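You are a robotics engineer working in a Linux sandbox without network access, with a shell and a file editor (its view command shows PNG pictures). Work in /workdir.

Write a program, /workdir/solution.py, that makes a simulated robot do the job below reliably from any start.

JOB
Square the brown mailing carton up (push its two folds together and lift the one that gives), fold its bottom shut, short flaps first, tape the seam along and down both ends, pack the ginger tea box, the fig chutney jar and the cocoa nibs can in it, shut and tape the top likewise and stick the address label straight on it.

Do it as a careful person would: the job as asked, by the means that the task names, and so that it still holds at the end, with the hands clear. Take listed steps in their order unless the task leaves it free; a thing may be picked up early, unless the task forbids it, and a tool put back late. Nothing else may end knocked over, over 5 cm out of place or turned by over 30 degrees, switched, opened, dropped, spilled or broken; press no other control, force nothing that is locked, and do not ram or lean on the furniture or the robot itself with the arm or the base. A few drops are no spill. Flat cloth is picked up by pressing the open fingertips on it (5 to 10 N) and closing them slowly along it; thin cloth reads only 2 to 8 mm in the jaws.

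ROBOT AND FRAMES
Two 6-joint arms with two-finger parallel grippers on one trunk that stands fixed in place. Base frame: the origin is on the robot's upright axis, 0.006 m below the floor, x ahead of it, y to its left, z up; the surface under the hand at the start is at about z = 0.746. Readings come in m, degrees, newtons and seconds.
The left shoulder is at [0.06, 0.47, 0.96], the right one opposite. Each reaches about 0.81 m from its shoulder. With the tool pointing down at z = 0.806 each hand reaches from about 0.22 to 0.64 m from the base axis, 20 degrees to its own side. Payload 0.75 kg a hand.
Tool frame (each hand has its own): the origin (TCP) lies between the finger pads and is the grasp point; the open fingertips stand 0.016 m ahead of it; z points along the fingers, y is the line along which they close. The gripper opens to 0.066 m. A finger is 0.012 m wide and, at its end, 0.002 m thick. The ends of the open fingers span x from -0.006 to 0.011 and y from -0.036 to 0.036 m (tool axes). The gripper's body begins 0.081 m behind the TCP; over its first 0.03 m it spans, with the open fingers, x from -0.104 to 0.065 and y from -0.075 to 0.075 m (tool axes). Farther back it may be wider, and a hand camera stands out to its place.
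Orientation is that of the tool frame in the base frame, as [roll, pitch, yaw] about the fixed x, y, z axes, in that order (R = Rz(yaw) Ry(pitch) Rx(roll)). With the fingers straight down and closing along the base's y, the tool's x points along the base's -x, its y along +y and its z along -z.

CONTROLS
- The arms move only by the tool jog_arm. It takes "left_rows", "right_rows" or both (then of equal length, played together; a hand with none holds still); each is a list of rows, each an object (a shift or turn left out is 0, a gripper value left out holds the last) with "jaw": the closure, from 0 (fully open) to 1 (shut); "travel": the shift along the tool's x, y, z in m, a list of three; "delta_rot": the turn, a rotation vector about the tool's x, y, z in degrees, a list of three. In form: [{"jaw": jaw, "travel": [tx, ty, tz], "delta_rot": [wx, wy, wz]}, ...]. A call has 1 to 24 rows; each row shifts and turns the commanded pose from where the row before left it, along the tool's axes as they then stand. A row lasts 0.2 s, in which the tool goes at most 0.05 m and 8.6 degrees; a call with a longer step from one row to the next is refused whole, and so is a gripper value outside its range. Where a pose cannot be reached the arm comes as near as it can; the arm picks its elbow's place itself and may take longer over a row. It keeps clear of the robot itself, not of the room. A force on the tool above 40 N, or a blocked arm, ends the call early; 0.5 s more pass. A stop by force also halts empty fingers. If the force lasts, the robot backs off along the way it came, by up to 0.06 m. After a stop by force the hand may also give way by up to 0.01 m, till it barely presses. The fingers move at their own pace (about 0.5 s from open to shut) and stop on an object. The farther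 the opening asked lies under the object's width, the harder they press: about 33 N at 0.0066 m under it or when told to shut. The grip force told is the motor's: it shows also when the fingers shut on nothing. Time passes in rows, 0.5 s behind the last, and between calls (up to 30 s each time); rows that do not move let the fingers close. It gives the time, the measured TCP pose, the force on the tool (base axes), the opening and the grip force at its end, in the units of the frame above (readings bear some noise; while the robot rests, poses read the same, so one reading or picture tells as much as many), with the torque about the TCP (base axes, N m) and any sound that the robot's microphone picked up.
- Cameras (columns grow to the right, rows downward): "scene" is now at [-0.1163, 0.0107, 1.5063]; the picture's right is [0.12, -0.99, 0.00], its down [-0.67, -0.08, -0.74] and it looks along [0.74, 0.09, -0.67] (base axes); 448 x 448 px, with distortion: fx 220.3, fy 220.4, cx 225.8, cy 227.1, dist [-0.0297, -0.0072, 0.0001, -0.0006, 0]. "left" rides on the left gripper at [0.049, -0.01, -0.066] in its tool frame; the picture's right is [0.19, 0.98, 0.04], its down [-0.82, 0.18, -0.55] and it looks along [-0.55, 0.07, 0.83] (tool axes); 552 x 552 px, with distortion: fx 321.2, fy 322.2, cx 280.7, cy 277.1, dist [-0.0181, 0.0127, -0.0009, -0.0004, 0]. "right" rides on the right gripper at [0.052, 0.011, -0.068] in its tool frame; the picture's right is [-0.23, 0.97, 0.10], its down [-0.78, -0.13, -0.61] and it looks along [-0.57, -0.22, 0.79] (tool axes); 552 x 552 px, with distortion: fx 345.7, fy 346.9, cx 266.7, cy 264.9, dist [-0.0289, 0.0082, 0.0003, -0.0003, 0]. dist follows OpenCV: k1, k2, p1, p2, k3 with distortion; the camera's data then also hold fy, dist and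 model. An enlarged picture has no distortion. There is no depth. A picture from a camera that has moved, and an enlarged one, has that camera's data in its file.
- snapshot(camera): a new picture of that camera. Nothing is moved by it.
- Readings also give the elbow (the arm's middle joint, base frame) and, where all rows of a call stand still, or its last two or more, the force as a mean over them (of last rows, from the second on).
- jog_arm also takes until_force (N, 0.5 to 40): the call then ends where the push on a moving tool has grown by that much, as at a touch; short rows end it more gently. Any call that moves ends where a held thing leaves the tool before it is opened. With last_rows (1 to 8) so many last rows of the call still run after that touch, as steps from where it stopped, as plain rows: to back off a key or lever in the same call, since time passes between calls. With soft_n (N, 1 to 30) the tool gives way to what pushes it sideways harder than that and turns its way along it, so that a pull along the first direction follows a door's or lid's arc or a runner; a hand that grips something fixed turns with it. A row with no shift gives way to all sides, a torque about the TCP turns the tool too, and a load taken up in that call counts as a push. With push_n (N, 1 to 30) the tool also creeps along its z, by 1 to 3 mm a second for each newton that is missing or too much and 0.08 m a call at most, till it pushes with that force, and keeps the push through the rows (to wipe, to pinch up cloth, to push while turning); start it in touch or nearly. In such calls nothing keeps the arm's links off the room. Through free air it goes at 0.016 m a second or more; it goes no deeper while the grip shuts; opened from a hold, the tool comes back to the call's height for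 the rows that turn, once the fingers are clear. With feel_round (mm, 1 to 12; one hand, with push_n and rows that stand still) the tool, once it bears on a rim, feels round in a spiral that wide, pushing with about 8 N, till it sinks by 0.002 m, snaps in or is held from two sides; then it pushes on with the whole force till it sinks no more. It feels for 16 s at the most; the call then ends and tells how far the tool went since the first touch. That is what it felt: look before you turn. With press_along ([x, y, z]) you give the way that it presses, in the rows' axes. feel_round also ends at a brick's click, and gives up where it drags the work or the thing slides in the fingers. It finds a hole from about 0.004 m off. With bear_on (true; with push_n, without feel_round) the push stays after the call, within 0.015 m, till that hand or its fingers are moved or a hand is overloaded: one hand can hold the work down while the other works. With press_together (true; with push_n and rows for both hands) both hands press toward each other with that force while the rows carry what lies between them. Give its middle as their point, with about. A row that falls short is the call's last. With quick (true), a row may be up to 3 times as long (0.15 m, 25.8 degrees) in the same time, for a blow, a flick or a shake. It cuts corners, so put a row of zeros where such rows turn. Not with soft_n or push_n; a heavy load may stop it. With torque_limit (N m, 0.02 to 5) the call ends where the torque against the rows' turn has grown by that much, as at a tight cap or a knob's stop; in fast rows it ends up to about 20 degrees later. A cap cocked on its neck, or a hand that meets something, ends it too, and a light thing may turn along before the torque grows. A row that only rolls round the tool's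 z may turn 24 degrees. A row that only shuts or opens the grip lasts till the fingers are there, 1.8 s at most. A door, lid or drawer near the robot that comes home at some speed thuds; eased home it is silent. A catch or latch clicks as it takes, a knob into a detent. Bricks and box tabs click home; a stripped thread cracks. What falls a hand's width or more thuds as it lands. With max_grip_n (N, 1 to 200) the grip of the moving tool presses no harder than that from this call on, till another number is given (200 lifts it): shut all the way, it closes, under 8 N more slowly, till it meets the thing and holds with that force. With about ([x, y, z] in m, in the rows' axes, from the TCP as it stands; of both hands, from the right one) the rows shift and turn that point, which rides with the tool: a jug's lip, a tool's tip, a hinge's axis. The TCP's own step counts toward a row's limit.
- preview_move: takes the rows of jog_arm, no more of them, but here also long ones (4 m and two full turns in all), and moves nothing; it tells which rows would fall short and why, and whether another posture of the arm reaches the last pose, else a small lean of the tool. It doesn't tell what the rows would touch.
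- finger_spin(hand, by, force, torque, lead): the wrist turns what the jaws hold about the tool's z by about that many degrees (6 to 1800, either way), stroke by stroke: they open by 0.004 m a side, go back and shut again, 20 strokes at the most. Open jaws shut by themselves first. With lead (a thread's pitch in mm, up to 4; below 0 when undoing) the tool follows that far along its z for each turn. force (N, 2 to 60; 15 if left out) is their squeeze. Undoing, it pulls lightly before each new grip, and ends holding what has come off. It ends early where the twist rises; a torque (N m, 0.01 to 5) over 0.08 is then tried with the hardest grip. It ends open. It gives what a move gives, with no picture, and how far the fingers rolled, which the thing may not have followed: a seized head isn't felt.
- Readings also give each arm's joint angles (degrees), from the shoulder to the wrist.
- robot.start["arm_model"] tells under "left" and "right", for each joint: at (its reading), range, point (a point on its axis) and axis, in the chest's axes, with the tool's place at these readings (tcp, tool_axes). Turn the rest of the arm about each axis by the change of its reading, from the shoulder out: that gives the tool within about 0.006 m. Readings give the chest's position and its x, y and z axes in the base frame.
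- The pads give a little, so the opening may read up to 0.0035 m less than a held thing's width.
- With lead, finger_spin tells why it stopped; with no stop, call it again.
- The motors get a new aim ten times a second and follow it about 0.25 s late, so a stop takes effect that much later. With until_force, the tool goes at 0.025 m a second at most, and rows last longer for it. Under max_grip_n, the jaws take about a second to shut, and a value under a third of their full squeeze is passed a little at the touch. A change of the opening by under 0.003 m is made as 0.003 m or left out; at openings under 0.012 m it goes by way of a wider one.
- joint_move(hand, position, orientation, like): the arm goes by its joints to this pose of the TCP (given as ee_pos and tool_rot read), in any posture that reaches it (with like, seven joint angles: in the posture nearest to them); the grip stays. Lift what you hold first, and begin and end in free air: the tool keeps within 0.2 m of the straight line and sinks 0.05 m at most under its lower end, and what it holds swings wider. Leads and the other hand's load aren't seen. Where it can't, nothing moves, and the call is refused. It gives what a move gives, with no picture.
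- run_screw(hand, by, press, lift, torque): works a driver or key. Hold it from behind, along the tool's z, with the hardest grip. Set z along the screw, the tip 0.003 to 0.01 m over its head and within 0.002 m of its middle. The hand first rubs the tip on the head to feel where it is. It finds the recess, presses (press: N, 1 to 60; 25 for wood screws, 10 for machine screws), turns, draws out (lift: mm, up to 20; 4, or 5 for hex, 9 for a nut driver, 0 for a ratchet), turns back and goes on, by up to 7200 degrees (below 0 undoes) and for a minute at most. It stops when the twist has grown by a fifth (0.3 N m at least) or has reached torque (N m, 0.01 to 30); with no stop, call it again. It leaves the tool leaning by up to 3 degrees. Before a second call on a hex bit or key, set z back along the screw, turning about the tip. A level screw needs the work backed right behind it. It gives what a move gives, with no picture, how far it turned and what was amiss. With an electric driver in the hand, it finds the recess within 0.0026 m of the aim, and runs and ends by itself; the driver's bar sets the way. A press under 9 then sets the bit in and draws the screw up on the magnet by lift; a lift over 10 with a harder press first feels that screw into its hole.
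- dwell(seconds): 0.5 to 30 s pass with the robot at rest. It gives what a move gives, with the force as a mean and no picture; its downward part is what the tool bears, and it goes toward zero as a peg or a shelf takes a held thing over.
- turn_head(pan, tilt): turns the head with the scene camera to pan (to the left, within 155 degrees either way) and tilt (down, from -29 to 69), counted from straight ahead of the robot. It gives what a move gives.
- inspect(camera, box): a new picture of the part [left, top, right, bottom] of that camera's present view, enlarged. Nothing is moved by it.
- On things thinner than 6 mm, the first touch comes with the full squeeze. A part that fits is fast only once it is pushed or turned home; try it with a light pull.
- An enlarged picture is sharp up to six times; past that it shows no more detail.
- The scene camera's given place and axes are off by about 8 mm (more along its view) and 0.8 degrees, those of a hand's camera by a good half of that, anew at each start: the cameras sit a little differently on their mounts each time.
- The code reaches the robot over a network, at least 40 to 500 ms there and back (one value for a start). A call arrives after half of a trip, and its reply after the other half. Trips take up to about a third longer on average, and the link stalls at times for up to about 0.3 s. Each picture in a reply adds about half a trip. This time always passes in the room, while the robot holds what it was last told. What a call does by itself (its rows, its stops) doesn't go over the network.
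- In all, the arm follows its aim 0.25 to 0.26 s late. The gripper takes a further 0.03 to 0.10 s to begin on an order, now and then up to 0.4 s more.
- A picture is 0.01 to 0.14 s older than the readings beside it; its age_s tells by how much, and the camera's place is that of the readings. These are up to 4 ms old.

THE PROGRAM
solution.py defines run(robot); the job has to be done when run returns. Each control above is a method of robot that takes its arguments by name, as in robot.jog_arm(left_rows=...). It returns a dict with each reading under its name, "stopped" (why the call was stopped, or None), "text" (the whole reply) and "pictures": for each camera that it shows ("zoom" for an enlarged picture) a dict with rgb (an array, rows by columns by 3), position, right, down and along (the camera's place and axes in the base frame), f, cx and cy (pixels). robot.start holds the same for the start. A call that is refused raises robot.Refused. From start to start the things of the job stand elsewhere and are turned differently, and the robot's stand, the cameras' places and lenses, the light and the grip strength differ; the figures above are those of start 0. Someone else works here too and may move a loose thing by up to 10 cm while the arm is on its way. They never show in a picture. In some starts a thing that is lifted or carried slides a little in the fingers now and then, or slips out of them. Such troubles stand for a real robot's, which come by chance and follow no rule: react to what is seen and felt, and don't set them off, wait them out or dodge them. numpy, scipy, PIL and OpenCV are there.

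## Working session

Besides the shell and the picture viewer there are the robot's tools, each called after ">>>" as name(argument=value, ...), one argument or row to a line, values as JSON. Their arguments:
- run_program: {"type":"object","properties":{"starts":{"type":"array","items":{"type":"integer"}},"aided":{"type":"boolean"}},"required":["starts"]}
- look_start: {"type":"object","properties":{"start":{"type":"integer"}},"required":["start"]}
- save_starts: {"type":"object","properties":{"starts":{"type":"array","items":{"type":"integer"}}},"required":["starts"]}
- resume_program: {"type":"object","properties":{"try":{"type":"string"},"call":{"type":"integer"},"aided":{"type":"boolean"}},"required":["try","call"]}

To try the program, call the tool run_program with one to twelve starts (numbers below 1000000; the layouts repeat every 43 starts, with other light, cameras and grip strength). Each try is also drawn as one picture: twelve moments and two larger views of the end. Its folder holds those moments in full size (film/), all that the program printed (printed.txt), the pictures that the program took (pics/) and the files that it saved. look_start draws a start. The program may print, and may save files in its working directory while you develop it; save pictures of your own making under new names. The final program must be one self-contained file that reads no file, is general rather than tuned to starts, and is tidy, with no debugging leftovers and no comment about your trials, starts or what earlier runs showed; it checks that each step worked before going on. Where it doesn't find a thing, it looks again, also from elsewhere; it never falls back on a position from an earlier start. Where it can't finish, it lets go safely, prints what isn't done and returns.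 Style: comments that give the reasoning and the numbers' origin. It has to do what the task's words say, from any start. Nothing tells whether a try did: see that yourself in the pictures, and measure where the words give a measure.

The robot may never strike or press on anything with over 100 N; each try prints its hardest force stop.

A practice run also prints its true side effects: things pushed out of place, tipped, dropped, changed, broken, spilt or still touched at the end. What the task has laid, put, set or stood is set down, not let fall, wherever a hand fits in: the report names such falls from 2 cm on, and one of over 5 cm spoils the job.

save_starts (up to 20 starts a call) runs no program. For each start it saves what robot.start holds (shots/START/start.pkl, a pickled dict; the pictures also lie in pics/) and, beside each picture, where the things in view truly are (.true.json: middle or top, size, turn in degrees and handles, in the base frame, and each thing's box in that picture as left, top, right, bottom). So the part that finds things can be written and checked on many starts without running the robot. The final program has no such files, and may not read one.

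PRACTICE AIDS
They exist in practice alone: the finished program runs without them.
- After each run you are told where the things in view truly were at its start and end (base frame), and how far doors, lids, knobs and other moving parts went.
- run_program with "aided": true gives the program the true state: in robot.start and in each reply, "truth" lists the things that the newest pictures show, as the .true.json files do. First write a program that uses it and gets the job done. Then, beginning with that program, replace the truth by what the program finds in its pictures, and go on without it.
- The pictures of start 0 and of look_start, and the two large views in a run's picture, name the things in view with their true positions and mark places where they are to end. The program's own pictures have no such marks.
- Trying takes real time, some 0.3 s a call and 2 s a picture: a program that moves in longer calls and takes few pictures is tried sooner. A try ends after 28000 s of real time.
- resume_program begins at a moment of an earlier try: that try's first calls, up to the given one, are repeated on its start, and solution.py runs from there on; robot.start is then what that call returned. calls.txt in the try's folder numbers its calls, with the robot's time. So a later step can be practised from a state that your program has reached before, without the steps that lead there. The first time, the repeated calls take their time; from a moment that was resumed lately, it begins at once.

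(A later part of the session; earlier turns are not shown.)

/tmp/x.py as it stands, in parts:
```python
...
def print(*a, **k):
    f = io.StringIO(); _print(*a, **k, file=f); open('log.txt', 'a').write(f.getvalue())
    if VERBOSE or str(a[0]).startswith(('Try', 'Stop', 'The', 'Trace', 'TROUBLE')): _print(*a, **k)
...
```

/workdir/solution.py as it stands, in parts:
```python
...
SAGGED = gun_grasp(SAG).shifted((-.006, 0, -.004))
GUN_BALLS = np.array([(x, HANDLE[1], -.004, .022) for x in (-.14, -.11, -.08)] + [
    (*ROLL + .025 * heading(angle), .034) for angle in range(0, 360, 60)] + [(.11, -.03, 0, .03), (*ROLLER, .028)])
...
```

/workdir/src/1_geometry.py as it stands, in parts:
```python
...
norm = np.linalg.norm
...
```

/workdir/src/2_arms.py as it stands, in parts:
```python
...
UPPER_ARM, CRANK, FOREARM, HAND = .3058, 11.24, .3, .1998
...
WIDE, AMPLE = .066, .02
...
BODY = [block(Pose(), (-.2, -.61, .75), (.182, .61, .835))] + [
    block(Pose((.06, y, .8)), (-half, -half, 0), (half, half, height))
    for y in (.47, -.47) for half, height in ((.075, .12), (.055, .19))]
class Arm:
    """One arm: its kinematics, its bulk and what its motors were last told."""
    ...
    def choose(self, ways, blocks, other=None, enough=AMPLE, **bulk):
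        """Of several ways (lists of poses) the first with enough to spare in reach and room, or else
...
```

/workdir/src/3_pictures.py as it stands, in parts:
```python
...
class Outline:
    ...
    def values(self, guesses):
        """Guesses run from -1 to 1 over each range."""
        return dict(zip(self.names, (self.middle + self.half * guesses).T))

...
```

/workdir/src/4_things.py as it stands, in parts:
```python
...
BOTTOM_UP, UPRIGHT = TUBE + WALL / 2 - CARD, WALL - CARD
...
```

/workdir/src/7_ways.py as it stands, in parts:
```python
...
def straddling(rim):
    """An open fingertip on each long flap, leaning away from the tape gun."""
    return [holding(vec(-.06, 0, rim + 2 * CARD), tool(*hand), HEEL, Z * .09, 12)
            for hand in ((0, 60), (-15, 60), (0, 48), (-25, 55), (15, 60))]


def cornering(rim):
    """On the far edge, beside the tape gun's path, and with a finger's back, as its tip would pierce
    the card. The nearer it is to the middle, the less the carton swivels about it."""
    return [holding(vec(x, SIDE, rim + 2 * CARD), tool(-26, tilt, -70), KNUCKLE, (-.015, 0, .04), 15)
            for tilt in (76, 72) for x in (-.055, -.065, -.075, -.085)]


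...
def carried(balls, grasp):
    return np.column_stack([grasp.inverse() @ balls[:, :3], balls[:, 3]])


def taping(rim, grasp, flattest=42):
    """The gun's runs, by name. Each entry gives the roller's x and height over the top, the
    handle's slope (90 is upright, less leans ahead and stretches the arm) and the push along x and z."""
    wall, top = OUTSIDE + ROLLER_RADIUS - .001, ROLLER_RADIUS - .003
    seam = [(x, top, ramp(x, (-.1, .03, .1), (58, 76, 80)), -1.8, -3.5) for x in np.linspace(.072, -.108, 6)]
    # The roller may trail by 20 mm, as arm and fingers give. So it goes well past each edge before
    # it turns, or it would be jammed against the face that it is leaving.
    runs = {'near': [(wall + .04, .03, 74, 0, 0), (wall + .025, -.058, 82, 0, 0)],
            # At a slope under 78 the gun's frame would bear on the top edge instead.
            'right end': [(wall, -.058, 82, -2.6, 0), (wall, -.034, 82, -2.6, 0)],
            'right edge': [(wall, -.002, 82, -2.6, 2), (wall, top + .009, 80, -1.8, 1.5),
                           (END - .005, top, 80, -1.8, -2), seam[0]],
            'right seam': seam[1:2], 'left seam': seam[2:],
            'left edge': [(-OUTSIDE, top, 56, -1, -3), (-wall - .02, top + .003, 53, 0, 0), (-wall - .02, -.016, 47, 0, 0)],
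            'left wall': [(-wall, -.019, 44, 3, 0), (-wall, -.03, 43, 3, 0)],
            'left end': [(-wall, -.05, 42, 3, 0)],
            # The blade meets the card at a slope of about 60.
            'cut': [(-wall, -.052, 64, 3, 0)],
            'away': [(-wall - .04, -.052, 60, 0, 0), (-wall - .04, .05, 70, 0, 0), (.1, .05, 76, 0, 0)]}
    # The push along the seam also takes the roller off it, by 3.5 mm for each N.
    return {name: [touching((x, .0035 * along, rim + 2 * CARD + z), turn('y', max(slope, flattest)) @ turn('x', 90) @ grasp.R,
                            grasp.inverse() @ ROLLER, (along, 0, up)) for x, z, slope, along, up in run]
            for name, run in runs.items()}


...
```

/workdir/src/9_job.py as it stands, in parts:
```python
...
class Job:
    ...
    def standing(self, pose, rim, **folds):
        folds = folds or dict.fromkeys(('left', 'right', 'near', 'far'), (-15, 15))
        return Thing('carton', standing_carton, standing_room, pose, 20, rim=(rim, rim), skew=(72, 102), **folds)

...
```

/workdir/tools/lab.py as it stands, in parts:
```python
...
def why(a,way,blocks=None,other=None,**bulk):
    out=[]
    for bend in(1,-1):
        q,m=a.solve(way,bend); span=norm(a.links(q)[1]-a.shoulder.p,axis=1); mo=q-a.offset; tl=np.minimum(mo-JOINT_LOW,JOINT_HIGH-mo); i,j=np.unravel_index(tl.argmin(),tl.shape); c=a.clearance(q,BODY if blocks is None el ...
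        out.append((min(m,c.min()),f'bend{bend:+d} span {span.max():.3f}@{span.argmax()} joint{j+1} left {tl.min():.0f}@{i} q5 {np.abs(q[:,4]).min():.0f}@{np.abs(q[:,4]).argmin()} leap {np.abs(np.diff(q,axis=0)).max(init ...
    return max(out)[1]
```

```bash
cd /workdir && cat src/6_scene.py; cat dev/go.py; cat tools/x.sh tools/dryall.sh tools/tl.sh dev/nose.py
```

```text
# ---------------------------------------------------------------------------- finding things

# Postures in which each hand's camera looks at the middle of the table from 0.2 to 0.3 m, with
# all joints as different as can be, so that their errors can be told apart.
LOOKOUTS = {
    'left': [(-57, 7, 101, 32, 52, 117), (-70, 1, 145, 93, 48, -5), (-61, 8, 112, -37, 36, -45),
             (-35, -20, 144, -68, 30, -71), (-56, 6, 123, -148, -24, -148),
             (2, 6, 137, 120, -72, -153), (-34, 7, 104, 143, -52, 63)],
    'right': [(-22, 7, 134, 59, 81, 11), (-1, 2, 116, 11, 58, -134), (-31, -12, 143, -122, -35, -96),
              (40, 8, 98, -154, -64, -80), (55, -3, 145, -117, 34, -4),
              (40, -20, 143, -18, 53, 81), (49, 7, 107, 148, -80, 137)]}
# High up and to the side, where an arm hides nothing from the scene camera.
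PARKS = {'left': (.3, .47, 1.06), 'right': (.25, -.65, 1.08)}
# An outline that is really there lies on edges for this share of its length; for the smaller one
# where it hardly stands out from the table. Misplaced ones reach up to 0.55.
SURE, FAINT = .66, .6


class Scene:
    """What is where on the table, as the cameras show it."""

    def __init__(self, rig):
        self.rig = rig
        self.table, self.seat, self.top = .742, Pose(), None     # until they are calibrated
        self.whole = None
        self.carton = self.gun = self.feeder = self.leaflet = None
        self.goods = []
        # Until the things are found, keep above anything as tall as the goods, and out of the
        # far middle of the table, where a leaflet stands up.
        self.unknown = [block(Pose(), (.1, -1.2, .5), (1.3, .8, .83)),
                        block(Pose(), (.55, -.7, .7), (1, .12, 1.02))]

    def blocks(self, *but):
        things = [self.carton, self.gun, self.feeder, self.leaflet, *self.goods]
        return self.unknown or [part for thing in things if thing not in but for part in thing.blocks()]

    def travel(self, arm, posture, width=None, but=()):
        top = block(Pose(), (0, -1.5, 0), (1.5, 1.5, self.table))
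        self.rig.travel(arm, posture, [top, *BODY, *self.blocks(*but)], width)

    def park(self, arm):
        self.travel(arm, arm.solve([Pose(PARKS[arm.side], tool(0, 0))], 1)[0][0])

    def zoom(self, points):
        """The part of the scene camera's view that holds the points, enlarged six times at most."""
        pixels = self.whole.project(np.reshape(points, (-1, 3)))
        size = len(self.whole.rgb)
        half = np.clip(np.ptp(pixels, axis=0).max() / 2 + 7, size / 12, size / 2)
        middle = np.clip((pixels.min(0) + pixels.max(0)) / 2, half, size - half)
        box = np.rint([*middle - half, *middle + half]).astype(int).tolist()
        view = View(self.rig.call('inspect', camera='scene', box=box)['pictures']['zoom'])
        view.camera = view.camera @ self.seat
        for arm in self.rig.arms:
            middles, radii = arm.balls(arm.read + arm.offset, load=NOTHING)
            view.hide(BODY, middles[0], radii)
        return view

    def hand_view(self, arm):
        view = View(self.rig.call('inspect', camera=arm.side, box=[16, 16, 536, 536])['pictures']['zoom'])
        view.camera = arm.camera(view.camera, arm.read)
        middles, radii = arm.balls(arm.read + arm.offset, load=NOTHING)
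        view.hide((), middles[0], radii)
        return view

    def thirds(self):
        """The table within the arms' reach, in three overlapping parts: frame and picture of each."""
        frames = [Pose((.44, y, self.table)) for y in (.12, -.22, -.58)]
        return [(frame, self.zoom(frame @ lattice((-.24, .26), (-.23, .23), (0,)))) for frame in frames]

    def tour(self):
        """A shot from each lookout."""
        shots = []
        for arm in self.rig.arms:
            for posture in LOOKOUTS[arm.side]:
                self.travel(arm, vec(*posture))
                shots.append((self.hand_view(arm), arm, arm.read))
            self.park(arm)
        return shots

    def outline(self, thing, frame, reach, turned):
        yaw = {'yaw': turned} if thing.turned else {}
        return Outline(thing.model, frame, x=reach, y=reach, **yaw, **thing.sizes)

    def look(self, thing, frame, reach=.02, turned=8, arm=None):
        """How a thing is seen near `frame`, by the scene camera or by that of an arm."""
        outline = self.outline(thing, frame, reach, turned)
        return outline.fit([self.hand_view(arm) if arm else self.zoom(outline.extent)])

    def peek(self, thing, frame):
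        """The same, seen from 0.33 m by the camera of a free hand that reaches there."""
        ways = [[Pose(frame.p, tool(yaw, tilt)) @ Pose((.13, 0, -.21))] for tilt in (0, 20) for yaw in range(0, 360, 45)]
        for arm in self.rig.arms:
            choice = arm.choose(ways, BODY + self.blocks(), self.rig.other(arm), width=WIDE)
            if choice.margin > .005 and not len(arm.load):
                self.travel(arm, choice.path[0], WIDE)
                seen = self.look(thing, frame, arm=arm)
                self.park(arm)
                return seen
        return self.look(thing, frame)

    def guesses(self, thing, parts):
        """The likeliest place in each part of the table, the best first."""
        guesses = [self.outline(thing, Pose((*frame.p[:2], thing.pose.p[2]), thing.pose.R), .26,
                                thing.turned).fit([view]) for frame, view in parts]
        return sorted(guesses, key=lambda guess: -guess.quality)

    def search(self, thing, parts):
        """Looks closely at these places, also from elsewhere, till the thing is there."""
        for look, guess in itertools.product([self.look, self.peek], self.guesses(thing, parts)):
            seen = look(thing, guess.pose)
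            if seen.quality > SURE:
                thing.seen = seen
                return True
        return False

    def sight(self, thing, arm=None):
        """How a thing is seen where it should be, or failing that, round about."""
        seen = self.look(thing, thing.pose, arm=arm)
        return seen if seen.quality > SURE else self.look(thing, self.look(thing, thing.pose, .13, 40).pose)

    def spot(self, thing, arm=None, least=SURE):
        """Notes that, if the thing is really there."""
        seen = self.sight(thing, arm)
        if seen.quality > least:
            thing.seen = seen
        return seen.quality > least

    def find(self, thing, arm=None):
        """The same, and then once more with the arms out of the way, all over the table."""
        if not self.spot(thing, arm):
            for each in self.rig.arms:
                self.park(each)
            if not self.spot(thing, least=FAINT) and not self.search(thing, self.thirds()):
                raise Trouble(f'the {thing.name} is not to be seen as it should be')

    def on_table(self, points):
        """How far the outermost point lies within the part of the table that is known."""
        return min(cv2.pointPolygonTest(self.top, point[:2].tolist(), True) for point in points)

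    def survey(self):
        """Calibrates cameras and arms, and finds the things."""
        for arm in self.rig.arms:
            self.rig.anchor(arm)
            self.park(arm)
        self.rig.call('turn_head', pan=-15, tilt=52)
        self.whole = View(self.rig.call('snapshot', camera='scene')['pictures']['scene'])
        parts = self.thirds()
        self.carton = Thing('carton', flat_carton, flat_room, standing(Z * self.table, -90), 50)
        self.carton.seen = max((self.look(self.carton, guess.pose) for guess in self.guesses(self.carton, parts)),
                               key=lambda seen: seen.quality)
        x, y, _ = (self.carton.pose.inverse() @ np.dstack([GROUND, 0 * GROUND[..., 0]])).transpose(2, 0, 1)
        relief = ramp(x, (-END, WIDTH - END, WIDTH + END), (.0075, .0128, .0128), 0, 0) * (abs(y) < TUBE)
        shots = [(view, None, None) for _, view in parts] + self.tour()
        self.table, self.seat, self.top = calibrate(shots, self.rig.arms, self.table, relief, self.rig.dice)

        facing = standing(Z * self.table, -90)
        self.carton.seen.pose = facing
        self.gun = Thing('tape gun', tape_gun, gun_room, facing.shifted(Z * GUN_HALF), 180)
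        self.feeder = Thing('label feeder', feeder, feeder_room, facing, 80)
        self.leaflet = Thing('leaflet', leaflet, leaflet_room, Pose(facing.p), 30)
        self.goods = [
            Thing('ginger tea box', tea_box, goods_room, facing, 90,
                  length=(.075, .098), width=(.038, .052), height=(.052, .07)),
            Thing('cocoa nibs can', can, goods_room, facing, None, width=(.046, .062), height=(.062, .084)),
            Thing('fig chutney jar', jar, goods_room, facing, None, width=(.05, .054), height=(.064, .068))]
        parts = self.thirds()
        for thing in (self.carton, self.gun, self.feeder, self.leaflet, *self.goods):
            if not self.search(thing, parts) and not self.search(thing, self.thirds()):
                raise Trouble(f'the {thing.name} is nowhere to be seen')
        self.unknown = []
        self.widen_table()

    def widen_table(self):
        """The calibration has seen the table's front part; adds the rest, up to its side edges."""
        outline = Outline(table_sides, self.leaflet.pose, y=.15, yaw=14)
        seen = outline.fit([self.zoom(outline.extent)])
        if seen.quality > SURE:
            front = ((self.top[:, 0] - seen.pose.p[:2]) @ seen.pose.R[:2, 0]).min()
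            corners = seen.pose @ lattice((front + .05, .1), (.02 - TABLE_HALF, TABLE_HALF - .02), (0,))
            self.top = cv2.convexHull(np.float32(np.vstack([self.top[:, 0], corners[:, :2]])))

FITS = []; OUT = []; _print = print; _run = run
def print(*a, **k):
    f = io.StringIO(); _print(*a, **k, file=f); open('log.txt', 'a').write(f.getvalue())
    if VERBOSE or str(a[0]).startswith(('Try', 'Stop', 'The', 'Trace', 'TROUBLE')): _print(*a, **k)
def fp(p): return '(%.3f %.3f %.0f)' % (*p.p[:2], p.yaw)
def carton_truth(robot):
    T = robot.T; c = T['carton']; o = 'true tilt %s yaw %s ' % (c['tilt'], c['yaw'])
    if 'back wall' in T: o += 'mid %s ' % np.round((vec(*c['centre']) + T['back wall']['centre']) / 2, 3)
    return o + ' '.join('%s=%.0f' % (''.join(w[0] for w in k.split()), t['now']) for k, t in sorted(T.items()) if 'now' in t and t['n'] >= robot.n - 1)
def instrument(robot):
    look, fit, enter = Scene.look, Outline.fit, Job.enter
    def f(s, views):
        r = fit(s, views)
        if s.half[0] < .2 and not _G.get('DRY'):
            for i, v in enumerate(views):
                cv2.imwrite('fit%03d_%s.jpg' % (robot.n, s.model.__name__), drawn(s, v)[..., ::-1]); v.__dict__.pop('edges', 0); v.__dict__.pop('tints', 0)
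            if r.quality < .76: FITS.append((robot.n, s.model, s.frame, {k: (m - h, m + h) for k, m, h in zip(s.names, s.middle, s.half)}, views, dict(robot.T)))
        return r
    def l(s, thing, frame, *a, **k):
        r = look(s, thing, frame, *a, **k)
        o = '  %d look %s%s q%.2f %s moved %s %s' % (robot.n, thing.model.__name__, '(hand)' * bool(k.get('arm')), r.quality, fp(r.pose), mm(r.pose.p - frame.p)[:2], ' '.join('%s=%.3g' % (n, getattr(r, n)) for n in thing.sizes if np.ptp(thing.sizes[n])))
        try:
            if thing.name == 'carton': o += '\n        ' + carton_truth(robot)
            elif thing.name == 'label': t = robot.T['address label']; o += ' true %s %s %s' % (t['centre'], t['yaw'], t['foot_top_z'])
            else: p, y, z = truth_of(robot.T, thing.name); o += ' err %s %.0f %s' % (mm(r.pose.p - p)[:2], wrapped(r.pose.yaw - y, 180) * bool(thing.turned), z or '')
        except KeyError: pass
        print(o); return r
    def e(s, arm, ways, width=None, touched=(), enough=AMPLE):
        c = arm.choose(ways, BODY + s.scene.blocks(*touched), enough=enough, width=width)
        if c.margin < .012 or VERBOSE: print('  %d enter %s %.3f #%d %s %s' % (robot.n, arm.side, c.margin, ways.index(c.way), np.round(c.path[0]), [f.name for f in traceback.extract_stack()][-3:-1]))
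        return enter(s, arm, ways, width, touched, enough)
    Scene.look, Outline.fit, Job.enter = l, f, e
    gauge, roll_tape, spot = Job.gauge_gun, Job.roll_tape, best_spot
    def g(s):
        gauge(s); d = SAGGED @ s.grasp.inverse(); print('  %d gauge: roller moved %s lean %.0f | grip %s true %s' % (robot.n, mm(d @ ROLLER - ROLLER), atan2(s.grasp.R[0, 2], -s.grasp.R[2, 2]), robot.last.get('right_finger_force'), gun_truth(s)))
    def rt(s, run, inward, *a, **k):
        try: d = None; d = roll_tape(s, run, inward, *a, **k); return d
        finally:
            o = ''
            if inward[0] or d is None: s.scene.zoom(s.right.pose.p + .17 * lattice(*[(-1, 1)] * 3) - .1 * Z); o = gun_truth(s)
            print('  %d rolled %s harder %s' % (robot.n, mm(s.scene.carton.pose.inverse() @ (s.right.pose @ s.right.point)), d), o, 'w%.1f' % (1000 * s.right.width))
    def b(scene, *a):
        t = time.process_time(); r = spot(scene, *a); print('  spot %s %.3f %s %.0fs' % (fp(r.pose), r.margin, [g.name[:3] for g in scene.goods + [scene.gun] if in_way(g, r.balls)], time.process_time() - t)); return r
    Job.gauge_gun, Job.roll_tape, _G['best_spot'] = g, rt, b
    grip = Job.grip
    def gr(s, arm, thing, *a):
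        print('  %d grip %s off %s' % (robot.n, arm.side, mm(arm.pose.p - arm.aim.p)), end=' ')
        try: grip(s, arm, thing, *a)
        finally: print('width %.1f' % (1000 * arm.width))
    Job.grip = gr
    if _G.get('DRY'): dry_patch(robot)
def dry_patch(robot):
    Scene.sight = lambda s, thing, arm=None: SimpleNamespace(**{**vars(thing.seen), 'quality': 1})
    Outline.fit = lambda s, v: SimpleNamespace(pose=s.frame, quality=float(s.frame.p[1] < -.08), **{k: v for k, v in s.values(0 * s.half).items() if k not in ('x', 'y', 'yaw')})
    Job.grip = lambda s, arm, thing, w, f: s.rig.jaws(arm, w, f)
    strip = Job.lay_strip; Job.lay_strip = lambda s: strip(s) or True
    see, count = Job.see_flaps, itertools.count()
    def sf(s): r = see(s); r.near = r.far = 50 * bool(next(count) % 3); return r
    Job.see_flaps = sf
    jaws = Rig.jaws; Rig.jaws = lambda s, arm, w, *a: jaws(s, arm, max(w, arm.width) if len(arm.load) else w, *a); _G['TRIES'] = 1
def run(robot):
    global traceback; import traceback, zlib
    robot = Spy(robot); first = 0
    if 'STATE' in _G: job, robot.n, robot.T, first = loads(zlib.decompress(base64.b64decode(STATE)), robot)
    else: job = Job(robot)
    if _G.get('DRY'):
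        if not first:
            job.scene = loads(open('/tmp/scene%s.pkl' % robot._r.st, 'rb').read(), robot); job.rig = job.scene.rig; job.left, job.right = job.rig.arms; first = 1; job.scene.widen_table()
        for a in job.rig.arms: robot._r.q[a.side] = a.motors; robot._r.cmd[a.side] = a.as_told(a.motors); robot._r.w[a.side] = a.width
    instrument(robot)
    if 'before' in _G: before(job, robot)
    def traced(step):
        try: step()
        except Trouble as e: print('TROUBLE n=%d %s: %s' % (robot.n, ' '.join(f.name for f in traceback.extract_tb(e.__traceback__)[1:] if len(f.name) > 2), e)); raise
    k = name = None
    try:
        for k, (name, step) in list(enumerate(job.stages()))[first:LAST + 1]:
            print('== %d %s n=%d t=%.0f' % (k, name, robot.n, robot.t)); job.persist(lambda: traced(step), TRIES)
            open('ck%02d_%d.pkl' % (k + 1, robot.n), 'wb').write(dumps((job, robot.n, robot.T, k + 1)))
        if 'extra' in _G: extra(job, robot)
        print('The end')
    except Trouble as e: print('Stopped in', k, name)
    except Exception: print(traceback.format_exc())
    open('fits.pkl', 'wb').write(dumps(FITS)); pickle.dump(LOG, open('log.pkl', 'wb'))
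LAST = 99; TRIES = 4; VERBOSE = 'STATE' in _G
#!/bin/bash
# x.sh checkpoint [LAST] < extra code: dev build with extra code, and a dry run
cd /workdir; (cat dev/go.py; echo "LAST = ${2:-99}"; cat) > /tmp/x.py; tools/mk.sh /tmp/x.py $1; OMP_NUM_THREADS=1 tools/dry.py 16 | tail -${3:-3}
#!/bin/bash
cd /workdir; tools/mk.sh dev/go.py; export OMP_NUM_THREADS=1; rm -f /tmp/dry/*/log.txt; echo ${@:-16 2 43 44 89 90 91 92 93 51 9 96 97 55} | tr ' ' '\n' | xargs -P2 -I{} sh -c 'tools/dry.py {} > /tmp/dry_{}.txt 2>&1; cat /tmp/dry_{}.txt' | grep -v "^The end\|^Stopped" | cut -c1-200
#!/bin/bash
# tl.sh run: the taping lines of a log, compact
for R in /workdir/runs/$1*; do echo "# $R"; grep "rolled\|gauge:\|TROUBLE\|heard\|look taped" $R/log.txt | sed 's/ *TXT [0-9]* heard: /~/; s/\brip/r/g; s/, //g; s/  */ /g; s/\[ /[/g; s/ rolled//; s/harder /H/; s/ wall \[[^]]*\]//; s/ | grip.*//' | awk '/^~/ {printf "%s", $0; next} /H[0-9] w/ {printf "(%s %s %s)", $2, $4, $5; next} {print}' | cut -c1-260; done
def nose(job, name=''):
    r = job.right; v = shot(job, 'n', r.pose @ r.point + .02 * Z, .06); job.scene.zoom(r.pose.p + .17 * lattice(*[(-1, 1)] * 3) - .1 * Z)
    if not _G.get('DRY'): F = job.scene.carton.pose.inverse(); print(job.rig.robot.n - 1, name, 'aim', mm(F @ (r.aim @ r.point)), 'is', mm(F @ (r.pose @ r.point)), gun_truth(job).split(' wall')[0], 'w%.1f' % (1000 * r.width))
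```

```bash
cd /workdir && ls runs | tail -22; tools/tl.sh 092 | head -150; cat dev/tapetest.py; grep -n "def gun_truth" -A14 dev/dev.py
```

```text
084_start4
085_start4
086_start4
087_start4
088_start0
089_start4
090_start1
091_start1
092_start86
092_start89
092_start92
092_start93
092_start94
092_start95
092_start96
092_start97
093_start94
094_start94
095_start95
096_start93
097_start96
098_start96
# /workdir/runs/092_start86
 75 gauge: roller moved [1 0 -6] lean 38
TROUBLE n=156 fold: the carton has slid away from under the fingers
TROUBLE n=163 fold fold_far_flap <genexpr> enter_carton enter: the left hand has no room or no reach for its way
TROUBLE n=170 fold fold_far_flap <genexpr> enter_carton enter: the left hand has no room or no reach for its way
TROUBLE n=177 fold fold_far_flap <genexpr> enter_carton enter: the left hand has no room or no reach for its way
# /workdir/runs/092_start89
 75 gauge: roller moved [1 0 -12] lean 40
TROUBLE n=172 fold: the carton has slid away from under the fingers
 210 gauge: roller moved [0 0 -6] lean 38
~r 217 [111 -2 145] H0 h[3 0 -12] slope 82 side -2 roller [125 2 145] w22.1
~rr 220 [53 0 193] H0 h[3 0 -11] slope 81 side 0 roller [64 6 193] w21.8
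~r([16 193] H0)~rr([-20 192] H0)~rr([-56 191] H0)~rr([-91 191] H0)~r([-136 175] H0)~r 231 [-126 5 147] H0 h[5 -1 -9] slope 43 side -6 roller [-125 -8 143] w21.6
~r 233 [-127 4 128] H0 h[6 -1 -9] slope 42 side -5 roller [-125 -8 123] w21.6
~snap 235 [-124 6 133] H0 h[5 5 -11] slope 70 side -6 roller [-141 -10 118] w22.3
 241 gauge: roller moved [-1 0 1] lean 36
 249 look taped_carton q0.88 (0.351 -0.213 -76) moved [-1 2] skew=89
 372 gauge: roller moved [-5 0 5] lean 35
~rsnapr 379 [108 -5 68] H0 h[6 0 -8] slope 81 side 1 roller [128 5 65] w22.1
~rrr 382 [55 3 123] H0 h[7 0 -6] slope 80 side 4 roller [69 19 120] w21.8
~r([18 122] H0)~rr([-18 120] H0)~rr([-56 119] H0)~r([-92 116] H0)~rr([-129 114] H0)~snaprsnap 393 [-118 11 85] H0 h[8 5 -10] slope 46 side -6 roller [-121 -6 70] w22.1
 399 [-110 7 61] HNone h[9 6 -11] slope 48 side -7 roller [-121 -14 35] w22.6
TROUBLE n=399 tape lay_strip roll_tape: the tape does not stick
 428 gauge: roller moved [1 0 -1] lean 37
~rsnapr 435 [108 -5 69] H0 h[3 0 -9] slope 82 side -0 roller [126 3 70] w22.1
~rrr 438 [53 2 120] H0 h[4 0 -7] slope 80 side 4 roller [66 18 120] w21.8
~r([16 120] H0)~rr([-22 118] H0)~rr([-57 117] H0)~rr([-94 116] H0)~r([-138 99] H0)~r 449 [-127 4 75] H0 h[6 1 -7] slope 44 side -4 roller [-125 -5 71] w21.6
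~r 451 [-126 6 58] H0 h[6 -1 -7] slope 43 side -4 roller [-125 -2 51] w21.6
~snaprsnap 453 [-124 7 60] H0 h[6 5 -8] slope 69 side -5 roller [-140 -6 44] w22.1
 459 gauge: roller moved [0 0 3] lean 36
 467 look taped_carton q0.89 (0.351 -0.212 -74) moved [4 1] skew=90.2
 495 look taped_carton q0.83 (0.349 -0.210 -74) moved [-2 2] skew=89.6
# /workdir/runs/092_start92
TROUBLE n=148 stand_up roll enter: the left hand has no room or no reach for its way
TROUBLE n=155 stand_up roll enter: the left hand has no room or no reach for its way
TROUBLE n=161 stand_up roll enter: the left hand has no room or no reach for its way
TROUBLE n=167 stand_up roll enter: the left hand has no room or no reach for its way
# /workdir/runs/092_start93
TROUBLE n=125 square_up expect: the carton has stayed as it was
TROUBLE n=184 fold: the carton has slid away from under the fingers
 232 gauge: roller moved [13 0 -13] lean 39
~r 239 [108 -2 145] H0 h[3 0 -3] slope 81 side 1 roller [128 3 147] w22.9
~rr 242 [54 2 195] H0 h[3 2 -2] slope 81 side 3 roller [62 9 194] w21.8
~r([17 194] H0)~rr([-21 194] H0)~rr([-58 194] H0)~rr([-91 192] H0)~r([-138 174] H0) 257 [-111 4 152] HNone h[6 7 -4] slope 47 side -3 roller [-119 1 132] w23.1
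TROUBLE n=257 tape lay_strip roll_tape: the tape does not stick
~snap 281 gauge: roller moved [13 0 -16] lean 40
~r 288 [110 -3 145] H0 h[2 1 -2] slope 81 side 0 roller [129 0 147] w22.6
~rrr 291 [54 1 195] H0 h[3 2 -3] slope 81 side 2 roller [64 7 194] w21.8
~r([16 195] H0)~rr([-22 194] H0)~rr([-56 193] H0)~rr([-92 192] H0)~r([-139 176] H0) 306 [-111 4 151] HNone h[5 7 -5] slope 47 side -4 roller [-120 -1 132] w22.9
TROUBLE n=306 tape lay_strip roll_tape: the tape does not stick
~snap~thudTROUBLE n=341 tape take_gun hover find: the tape gun is not to be seen as it should be
TROUBLE n=376 tape take_gun hover find: the tape gun is not to be seen as it should be
# /workdir/runs/092_start94
TROUBLE n=131 square_up expect: the carton has stayed as it was
TROUBLE n=150 square_up both trace _logged_play play: a move was stopped: stopped in row 11 (left hand): the force on the tool passed its limit at 40 N (the readings are from after the stop); the commanded pose is now the measured one
TROUBLE n=161 square_up both trace _logged_play play: a move was stopped: stopped in row 13 (left hand): the force on the tool passed its limit at 43 N (the readings are from after the stop); the commanded pose is now the measured one
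TROUBLE n=172 square_up both trace _logged_play play: a move was stopped: stopped in row 14 (left hand): the force on the tool passed its limit at 51 N (the readings are from after the stop); the commanded pose is now the measured one
# /workdir/runs/092_start95
TROUBLE n=71 square_up make_room clear bring pick grip: the jaws did not close on the cocoa nibs can
TROUBLE n=149 square_up both trace _logged_play play: a move was stopped: stopped in row 10 (left hand): the force on the tool passed its limit at 40 N (the readings are from after the stop); the commanded pose is now the measured one
TROUBLE n=162 square_up both trace _logged_play play: a move was stopped: stopped in row 2 (left hand): the force on the tool passed its limit at 40 N (the readings are from after the stop); the commanded pose is now the measured one
TROUBLE n=173 square_up both trace _logged_play play: a move was stopped: stopped in row 12 (left hand): the force on the tool passed its limit at 40 N (the readings are from after the stop); the commanded pose is now the measured one
# /workdir/runs/092_start96
TROUBLE n=133 square_up expect: the carton has stayed as it was
 193 gauge: roller moved [1 0 3] lean 36
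~r 200 [106 -4 145] H0 h[3 -3 2] slope 81 side -0 roller [126 -7 145] w22.0
~rr~r 203 [55 1 194] H0 h[4 -3 2] slope 77 side 2 roller [75 1 196] w22.2
~r([17 194] H0)~rr([-19 191] H0)~rr([-56 189] H0)~rr([-93 187] H0)~rr([-132 185] H0)~rsnap 214 [-123 6 153] H0 h[3 1 -1] slope 49 side -6 roller [-126 -18 147] w20.7
 220 [-116 12 156] HNone h[2 3 -2] slope 51 side -6 roller [-124 -17 145] w20.8
TROUBLE n=220 tape lay_strip roll_tape: the tape does not stick
 245 gauge: roller moved [-2 0 -5] lean 38
~rr 253 [105 -3 146] H1 h[3 -4 2] slope 81 side -1 roller [125 -9 147] w22.7
~rrr 256 [49 1 195] H1 h[3 -1 3] slope 82 side 0 roller [56 -5 194] w21.8
~rr([20 194] H1)~rr([-18 193] H1)~rr([-56 192] H1)~rr([-91 190] H1)~r([-137 173] H1)~r 267 [-123 6 152] H0 h[3 0 1] slope 49 side -6 roller [-125 -16 148] w21.6
~snap 269 [-119 14 153] H0 h[1 2 -2] slope 49 side -7 roller [-124 -18 146] w21.6
 275 gauge: roller moved [-3 0 2] lean 36
 283 look taped_carton q0.87 (0.358 -0.206 -77) moved [2 1] skew=89.4
TROUBLE n=283 tape: the tape has not run in one piece
 300 gauge: roller moved [-1 0 -4] lean 38
~r 307 [109 -4 146] H0 h[2 -3 2] slope 82 side -1 roller [124 -10 147] w22.4
~rrr 310 [55 1 194] H0 h[3 0 2] slope 81 side 0 roller [61 -5 193] w21.8
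~r([18 194] H0)~rr([-19 192] H0)~rr([-56 192] H0)~rr([-92 190] H0)~r([-136 174] H0)~snap 321 [-116 9 157] H0 h[2 4 0] slope 51 side -3 roller [-124 -4 146] w21.8
~rsnap 323 [-119 18 154] H0 h[1 3 -3] slope 49 side -4 roller [-124 -5 146] w21.7
 329 gauge: roller moved [-3 0 3] lean 36
 337 look taped_carton q0.86 (0.358 -0.205 -77) moved [1 2] skew=89.2
TROUBLE n=337 tape: the tape has not run in one piece
 362 gauge: roller moved [0 0 -3] lean 38
~r 369 [109 -4 146] H0 h[4 -3 1] slope 81 side -1 roller [126 -11 146] w22.4
~rrr 372 [56 0 194] H0 h[3 -1 2] slope 81 side -0 roller [64 -7 193] w21.7
~r([18 194] H0)~rr([-18 194] H0)~rr([-55 193] H0)~rr([-90 191] H0)~r([-136 175] H0)~r 383 [-124 5 147] H0 h[3 0 1] slope 44 side -5 roller [-126 -15 141] w21.6
~r 385 [-124 4 130] H0 h[3 1 0] slope 43 side -5 roller [-125 -16 125] w21.6
~snap 387 [-121 7 135] H0 h[5 5 0] slope 70 side -5 roller [-141 -14 119] w22.2
 393 gauge: roller moved [3 0 2] lean 36
 401 look taped_carton q0.85 (0.355 -0.213 -76) moved [2 0] skew=89.5
 517 gauge: roller moved [-1 0 1] lean 37
~r 524 [106 -5 68] H0 h[3 -3 3] slope 81 side -0 roller [124 -9 69] w22.2
~rr~r 527 [54 2 119] H0 h[3 -3 3] slope 77 side 1 roller [74 -1 121] w22.0
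~r([17 119] H0)~rr([-20 117] H0)~rr([-57 115] H0)~rrr([-94 113] H0)~r([-138 98] H0)~rsnap 538 [-117 9 81] H0 h[2 2 -1] slope 45 side -8 roller [-125 -24 70] w20.7
 544 [-114 7 58] HNone h[3 3 -1] slope 45 side -8 roller [-123 -26 44] w21.1
TROUBLE n=544 tape lay_strip roll_tape: the tape does not stick
 570 gauge: roller moved [-3 0 -4] lean 38
~rsnapr 577 [111 -7 70] H0 h[4 -3 3] slope 82 side -1 roller [125 -13 69] w22.6
~rrr 580 [56 1 120] H0 h[4 0 2] slope 81 side -0 roller [61 -6 119] w21.8
~r([19 120] H0)~rr([-16 120] H0)~rr([-54 119] H0)~rr([-89 118] H0)~r([-134 99] H0)~r 591 [-123 4 75] H0 h[2 1 1] slope 44 side -4 roller [-124 -13 71] w21.8
~rsnapr 593 [-123 5 56] H0 h[2 1 0] slope 43 side -5 roller [-124 -12 51] w21.8
~snap 595 [-119 9 62] H0 h[4 5 0] slope 69 side -5 roller [-138 -14 47] w22.4
 601 gauge: roller moved [0 0 -4] lean 38
 609 look taped_carton q0.82 (0.352 -0.214 -74) moved [7 -1] skew=89.9
 637 look taped_carton q0.82 (0.351 -0.211 -74) moved [-1 3] skew=90.2
# /workdir/runs/092_start97
TROUBLE n=70 square_up make_room clear take_gun trace _logged_play play: a move was stopped: stopped in row 10 (right hand): the held thing left the tool; the commanded pose is now the measured one
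 87 gauge: roller moved [6 0 -11] lean 38
TROUBLE n=93 square_up make_room clear bring: no hand can take the ginger tea box
TROUBLE n=99 square_up make_room clear bring: no hand can take the ginger tea box
TROUBLE n=105 square_up make_room clear bring: no hand can take the ginger tea box
TRIES=1; VERBOSE=False
def extra(job, robot):
    if _G.get('DRY'): return
    F=job.scene.carton.pose; rim=job.scene.carton.seen.rim
    for a in job.rig.arms: job.scene.park(a)
    shot(job,'end',F@vec(0,0,rim-.02))
    hshot(job,job.right,'right',F@vec(END,0,rim-.02),[(F.yaw+180+d,t) for t in (20,5) for d in (0,-30,30,-60)])
71:def gun_truth(job):
72-    T = job.rig.robot.T; F = job.scene.carton.pose; G = job.right.pose @ job.grasp.inverse(); t = T['red tape gun']
73-    c = G.inverse() @ vec(*t['centre']); h = G.inverse() @ vec(*t['handles'][0]) - vec(-.094, -.018, 0); r = c + (c - h) * 1.5 * vec(0, 1, 1)
74-    d = F.R.T @ G.R @ (vec(.094, 0, 0) + c - h)
75-    return 'h%s slope %.0f side %.0f roller %s wall %s' % (mm(h), atan2(-d[2], d[0]), atan2(d[1], .094), mm(F.inverse() @ (G @ (ROLLER + r))), mm(F.inverse() @ vec(*T['left wall']['centre']))[:2])
76-def watch(job, rows=8):
77-    """splits the moves and tells how the carton truly lies after each part"""
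78-    call = Rig.call; F = job.scene.carton.pose; R = job.rig.robot
79-    def c(s, control, **k):
80-        if control != 'jog_arm': return call(s, control, **k)
81-        keys = [n for n in k if n.endswith('_rows')]
82-        for i in range(0, len(k[keys[0]]), rows):
83-            r = call(s, control, **{**k, **{n: k[n][i:i + rows] for n in keys}})
84-            if r['stopped']: break
85-            cv2.imwrite('w%03d.jpg' % (R.n + 1), job.scene.zoom(F @ lattice((-.16, .16), (-.1, .1), (.03, .25))).rgb[..., ::-1]); T = R.T
```

```bash
cd /workdir && cat tools/lab.py | head -70; cat tools/mk.sh; ls /tmp/scene*.pkl; cat src/1_geometry.py | head -60
```

```text
import sys,time,pickle; sys.path.insert(0,'/workdir/tools'); import dry
globals().update({k:v for k,v in dry.load().items() if k[:2]!='__' and k!='print'})
ALL='16 2 43 44 89 90 91 92 93 51 9 96 97 55'.split()
def cal(st):
    z,p,R,off=pickle.load(open(f'/tmp/cal{st}.pkl','rb')); return z,Pose(p,R)
def zoom(D,fix,P,r):
    w=View(D['scene'],fix); u,v=w.project(P); h=w.focal*r/((P-w.camera.p)@w.camera.R[:,2]); return View(dry.synth(D,[u-h,v-h,u+h,v+h]),fix)
def sheet(ims,cols,size=None,out='/tmp/m.png'):
    ims=[cv2.resize(i,(size,size),interpolation=cv2.INTER_AREA) if size else i for i in ims]; ims+=[0*ims[0]]*(-len(ims)%cols)
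    cv2.imwrite(out,np.vstack([np.hstack(ims[i:i+cols]) for i in range(0,len(ims),cols)])[...,::-1])
def plane(view,F,half,n=448,tick=.02):
    a=np.linspace(-half,half,n); G=np.stack([*np.meshgrid(a,-a),np.zeros((n,n))],-1)
    im=cv2.remap(view.rgb,view.project(F@G).astype(np.float32),None,1)
    for x in np.arange(-20,21)*tick:
        for y in np.arange(-20,21)*tick: cv2.circle(im,(round((x+half)/2/half*(n-1)),round((half-y)/2/half*(n-1))),3 if x==y==0 else 1,(0,255,0),-1)
    return im
def why(a,way,blocks=None,other=None,**bulk):
    out=[]
    for bend in(1,-1):
        q,m=a.solve(way,bend); span=norm(a.links(q)[1]-a.shoulder.p,axis=1); mo=q-a.offset; tl=np.minimum(mo-JOINT_LOW,JOINT_HIGH-mo); i,j=np.unravel_index(tl.argmin(),tl.shape); c=a.clearance(q,BODY if blocks is None else blocks,other,**bulk)
        out.append((min(m,c.min()),f'bend{bend:+d} span {span.max():.3f}@{span.argmax()} joint{j+1} left {tl.min():.0f}@{i} q5 {np.abs(q[:,4]).min():.0f}@{np.abs(q[:,4]).argmin()} leap {np.abs(np.diff(q,axis=0)).max(initial=0):.0f} clear {c.min():.3f}@{c.argmin()}'))
    return max(out)[1]
#!/bin/bash
# mk.sh [dev script] [checkpoint]: builds solution.py; without arguments the final program
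cd /workdir; python3 - "$@" <<'P'
import sys,glob,base64,zlib
s='\n\n'.join(open(f).read().strip('\n')+'\n' for f in sorted(glob.glob('src/*.py')))
if len(sys.argv)>1:
    s+=open('dev/dev.py').read()
    if len(sys.argv)>2: s+="\nSTATE=%r\n"%base64.b64encode(zlib.compress(open(sys.argv[2],'rb').read())).decode()
    s+=open(sys.argv[1]).read()
open('solution.py','w').write(s)
P
python3 -m py_compile solution.py
tools/names.py
/tmp/scene16.pkl
/tmp/scene2.pkl
/tmp/scene43.pkl
/tmp/scene44.pkl
/tmp/scene51.pkl
/tmp/scene55.pkl
/tmp/scene89.pkl
/tmp/scene9.pkl
/tmp/scene90.pkl
/tmp/scene91.pkl
/tmp/scene92.pkl
/tmp/scene93.pkl
/tmp/scene96.pkl
/tmp/scene97.pkl
"""Squares up a flat mailing carton, shuts and tapes its bottom, packs three goods, shuts and
tapes its top and labels it.

Lengths are in m, angles in degrees and forces in N, in the base frame unless said otherwise.
Sizes of the robot come from its description and arm model; sizes of the carton, the tape gun
and the label feeder are those of the articles, measured in calibrated pictures.

From top to bottom: geometry, the arms, pictures, finding things, calibration, the hands' poses
for each step, choosing where to work, and the job.
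"""
import contextlib
import copy
import functools
import itertools
from types import SimpleNamespace

import cv2
import numpy as np
from scipy.spatial.transform import Rotation


class Trouble(Exception):
    """A step cannot be done, or did not work."""


class Astray(Trouble):
    """An arm did not take the posture that was meant."""


# ---------------------------------------------------------------------------------- geometry

X, Y, Z = np.eye(3)
ZERO = np.zeros(3)
norm = np.linalg.norm
ramp = np.interp


def vec(*values):
    return np.array(values, float)


def unit(v):
    return v / (norm(v, axis=-1, keepdims=True) + 1e-12)


def sin(angle):
    return np.sin(np.radians(angle))


def cos(angle):
    return np.cos(np.radians(angle))


def atan2(y, x):
    return np.degrees(np.arctan2(y, x))


def wrapped(angle, period=360):
    return (angle + period / 2) % period - period / 2
```

```bash
cd /workdir && cat > /tmp/a.py <<'E'
import sys; sys.path.insert(0,'tools')
from lab import *
L,R=Arm('left'),Arm('right')
def span(a,way):
    return max(norm(p.p-p.R@Z*HAND-a.shoulder.p) for p in way)
for table in (.742,):
  for yaw in (-84,-76,-68):
    print('yaw',yaw)
    for x in (.32,.335,.35,.365,.38):
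        o=''
        for y in (-.245,-.23,-.215,-.2):
            F=standing((x,y,table),yaw); o+=' |'
            for rim in (BOTTOM_UP,UPRIGHT):
                runs=taping(rim,SAGGED); way=F@sum(runs.values(),[])
                first=F@sum([runs[k] for k in ('near','right end','right edge','right seam')],[])
                m=R.choose([first],BODY,width=.022,load=carried(GUN_BALLS,SAGGED)).margin
                o+=' %3.0f %3.0f %3.0f %3.0f;'%(1000*(.595-span(R,way)),1000*m,1000*L.choose(F@cornering(rim),BODY,width=0).margin,1000*L.choose(F@straddling(rim),BODY,width=WIDE).margin)
        print(x,o)
F=standing((.35,-.215,.742),-76)
for rim in (BOTTOM_UP,UPRIGHT):
    for k,v in taping(rim,SAGGED).items(): print(k,why(R,F@v,width=.022,load=carried(GUN_BALLS,SAGGED)))
E
OMP_NUM_THREADS=1 python3 /tmp/a.py
```

```text
yaw -84
0.32  |  19  20   0  20;  40  10 -11  20; |   5  20  12  20;  26  12  -1  20; |  -9  20  20  20;  11  15   6  20; | -23  20  20  20;  -4  18  12  20;
0.335  |  17  20 -10  20;  38  13 -29  20; |   3  20   1  20;  23  16  -9  20; | -11  20  12  20;   9  18  -0  20; | -25  20  20  20;  -6  20   7  20;
0.35  |  15  20 -20  20;  35  18 -29  20; |   1  20  -9  20;  21  20 -29  20; | -13  20   2  20;   6  20  -9  20; | -27  20  12  20;  -8  20  -0  20;
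0.365  |  12  20 -30  20;  32  20 -32  20; |  -2  20 -20  20;  18  20 -29  20; | -16  20  -9  20;   4  20 -29  20; | -30  20   1  20; -11  20  -9  20;
0.38  |   9  20 -41  20;  29  20 -42  20; |  -5  20 -30  20;  15  20 -32  20; | -19  20 -20  20;   0  20 -29  20; | -33  20 -10  20; -14  20 -29  20;
yaw -76
0.32  |  50  20  20  20;  72  12  14  20; |  36  20  20  20;  58  15  19  20; |  22  20  20  20;  43  17  20  20; |   8  20  20  20;  28  20  20  20;
0.335  |  49  20  20  20;  71  10   9  20; |  35  20  20  20;  56  17  15  20; |  21  20  20  20;  42  20  20  20; |   7  20  20  20;  27  20  20  20;
0.35  |  48  20  18  20;  69   7   3  20; |  34  20  20  20;  55  14  10  20; |  20  20  20  20;  40  20  15  20; |   6  20  20  20;  26  20  20  20;
0.365  |  46  18   8  20;  67   4  -4  20; |  32  20  18  20;  53  11   4  20; |  18  20  20  20;  38  17  10  20; |   4  20  20  20;  24  20  15  20;
0.38  |  43  14  -3  20;  65   2 -15  20; |  30  20   8  20;  51   8  -4  20; |  16  20  18  20;  36  14   4  20; |   2  20  20  20;  22  20  10  20;
yaw -68
0.32  |  83 -426  20  20; 107 -339  20  20; |  69 -10  20  20;  92  -1  20  20; |  55  10  20  20;  77   3  20  20; |  41  20  20  20;  63   9  20  20;
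0.335  |  83 -427  20  20; 107 -315  20  20; |  69 -427  20  20;  92 -391  20  20; |  55   4  20  20;  77  -0  20  20; |  41  20  20  20;  63   5  20  20;
0.35  |  83 -428  20  20; 106 -298  20  20; |  69 -428  20  20;  91 -347  20  20; |  55  -2  20  20;  77  -3  20  20; |  41  16  20  20;  62   3  20  20;
0.365  |  82 -440  20  20; 105 -438  16  20; |  68 -429  20  20;  90 -312  20  20; |  54  -8  20  20;  76  -4  20  20; |  40  10  20  20;  61   0  20  20;
0.38  |  80 -441  20  20; 103 -428  11  20; |  66 -430  20  20;  89 -294  16  20; |  53 -13  20  20;  74  -6  20  20; |  39   4  20  20;  60  -2  20  20;
near bend-1 span 0.358@0 joint3 left 26@1 q5 25@1 leap 20 clear 0.099@0
right end bend-1 span 0.305@1 joint3 left 25@0 q5 30@0 leap 6 clear 0.098@1
right edge bend-1 span 0.360@3 joint4 left 27@0 q5 39@0 leap 10 clear 0.097@0
right seam bend-1 span 0.379@0 joint3 left 46@0 q5 58@0 leap 0 clear 0.101@0
left seam bend+1 span 0.522@3 joint5 left 40@3 q5 66@0 leap 13 clear 0.062@3
left edge bend+1 span 0.575@2 joint2 left 29@2 q5 88@0 leap 17 clear 0.037@2
left wall bend+1 span 0.568@0 joint2 left 28@1 q5 94@1 leap 1 clear 0.038@0
left end bend+1 span 0.565@0 joint2 left 27@0 q5 93@0 leap 0 clear 0.043@0
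cut bend+1 span 0.496@0 joint5 left 49@0 q5 77@0 leap 0 clear 0.087@0
away bend+1 span 0.554@1 joint6 left 32@2 q5 55@2 leap 52 clear 0.060@1
near bend-1 span 0.299@0 joint3 left 15@1 q5 14@1 leap 34 clear 0.097@1
right end bend-1 span 0.251@1 joint3 left 15@0 q5 20@0 leap 15 clear 0.085@0
right edge bend-1 span 0.306@3 joint3 left 22@0 q5 27@0 leap 9 clear 0.100@0
right seam bend-1 span 0.328@0 joint3 left 34@0 q5 50@0 leap 0 clear 0.108@0
left seam bend+1 span 0.490@3 joint3 left 42@0 q5 58@0 leap 13 clear 0.083@3
left edge bend+1 span 0.555@2 joint2 left 27@2 q5 82@0 leap 15 clear 0.058@2
left wall bend+1 span 0.550@1 joint2 left 25@1 q5 89@0 leap 2 clear 0.059@0
left end bend+1 span 0.551@0 joint2 left 23@0 q5 89@0 leap 0 clear 0.061@0
cut bend+1 span 0.471@0 joint2 left 45@0 q5 71@0 leap 0 clear 0.084@0
away bend+1 span 0.518@0 joint3 left 35@2 q5 45@2 leap 50 clear 0.078@0
```

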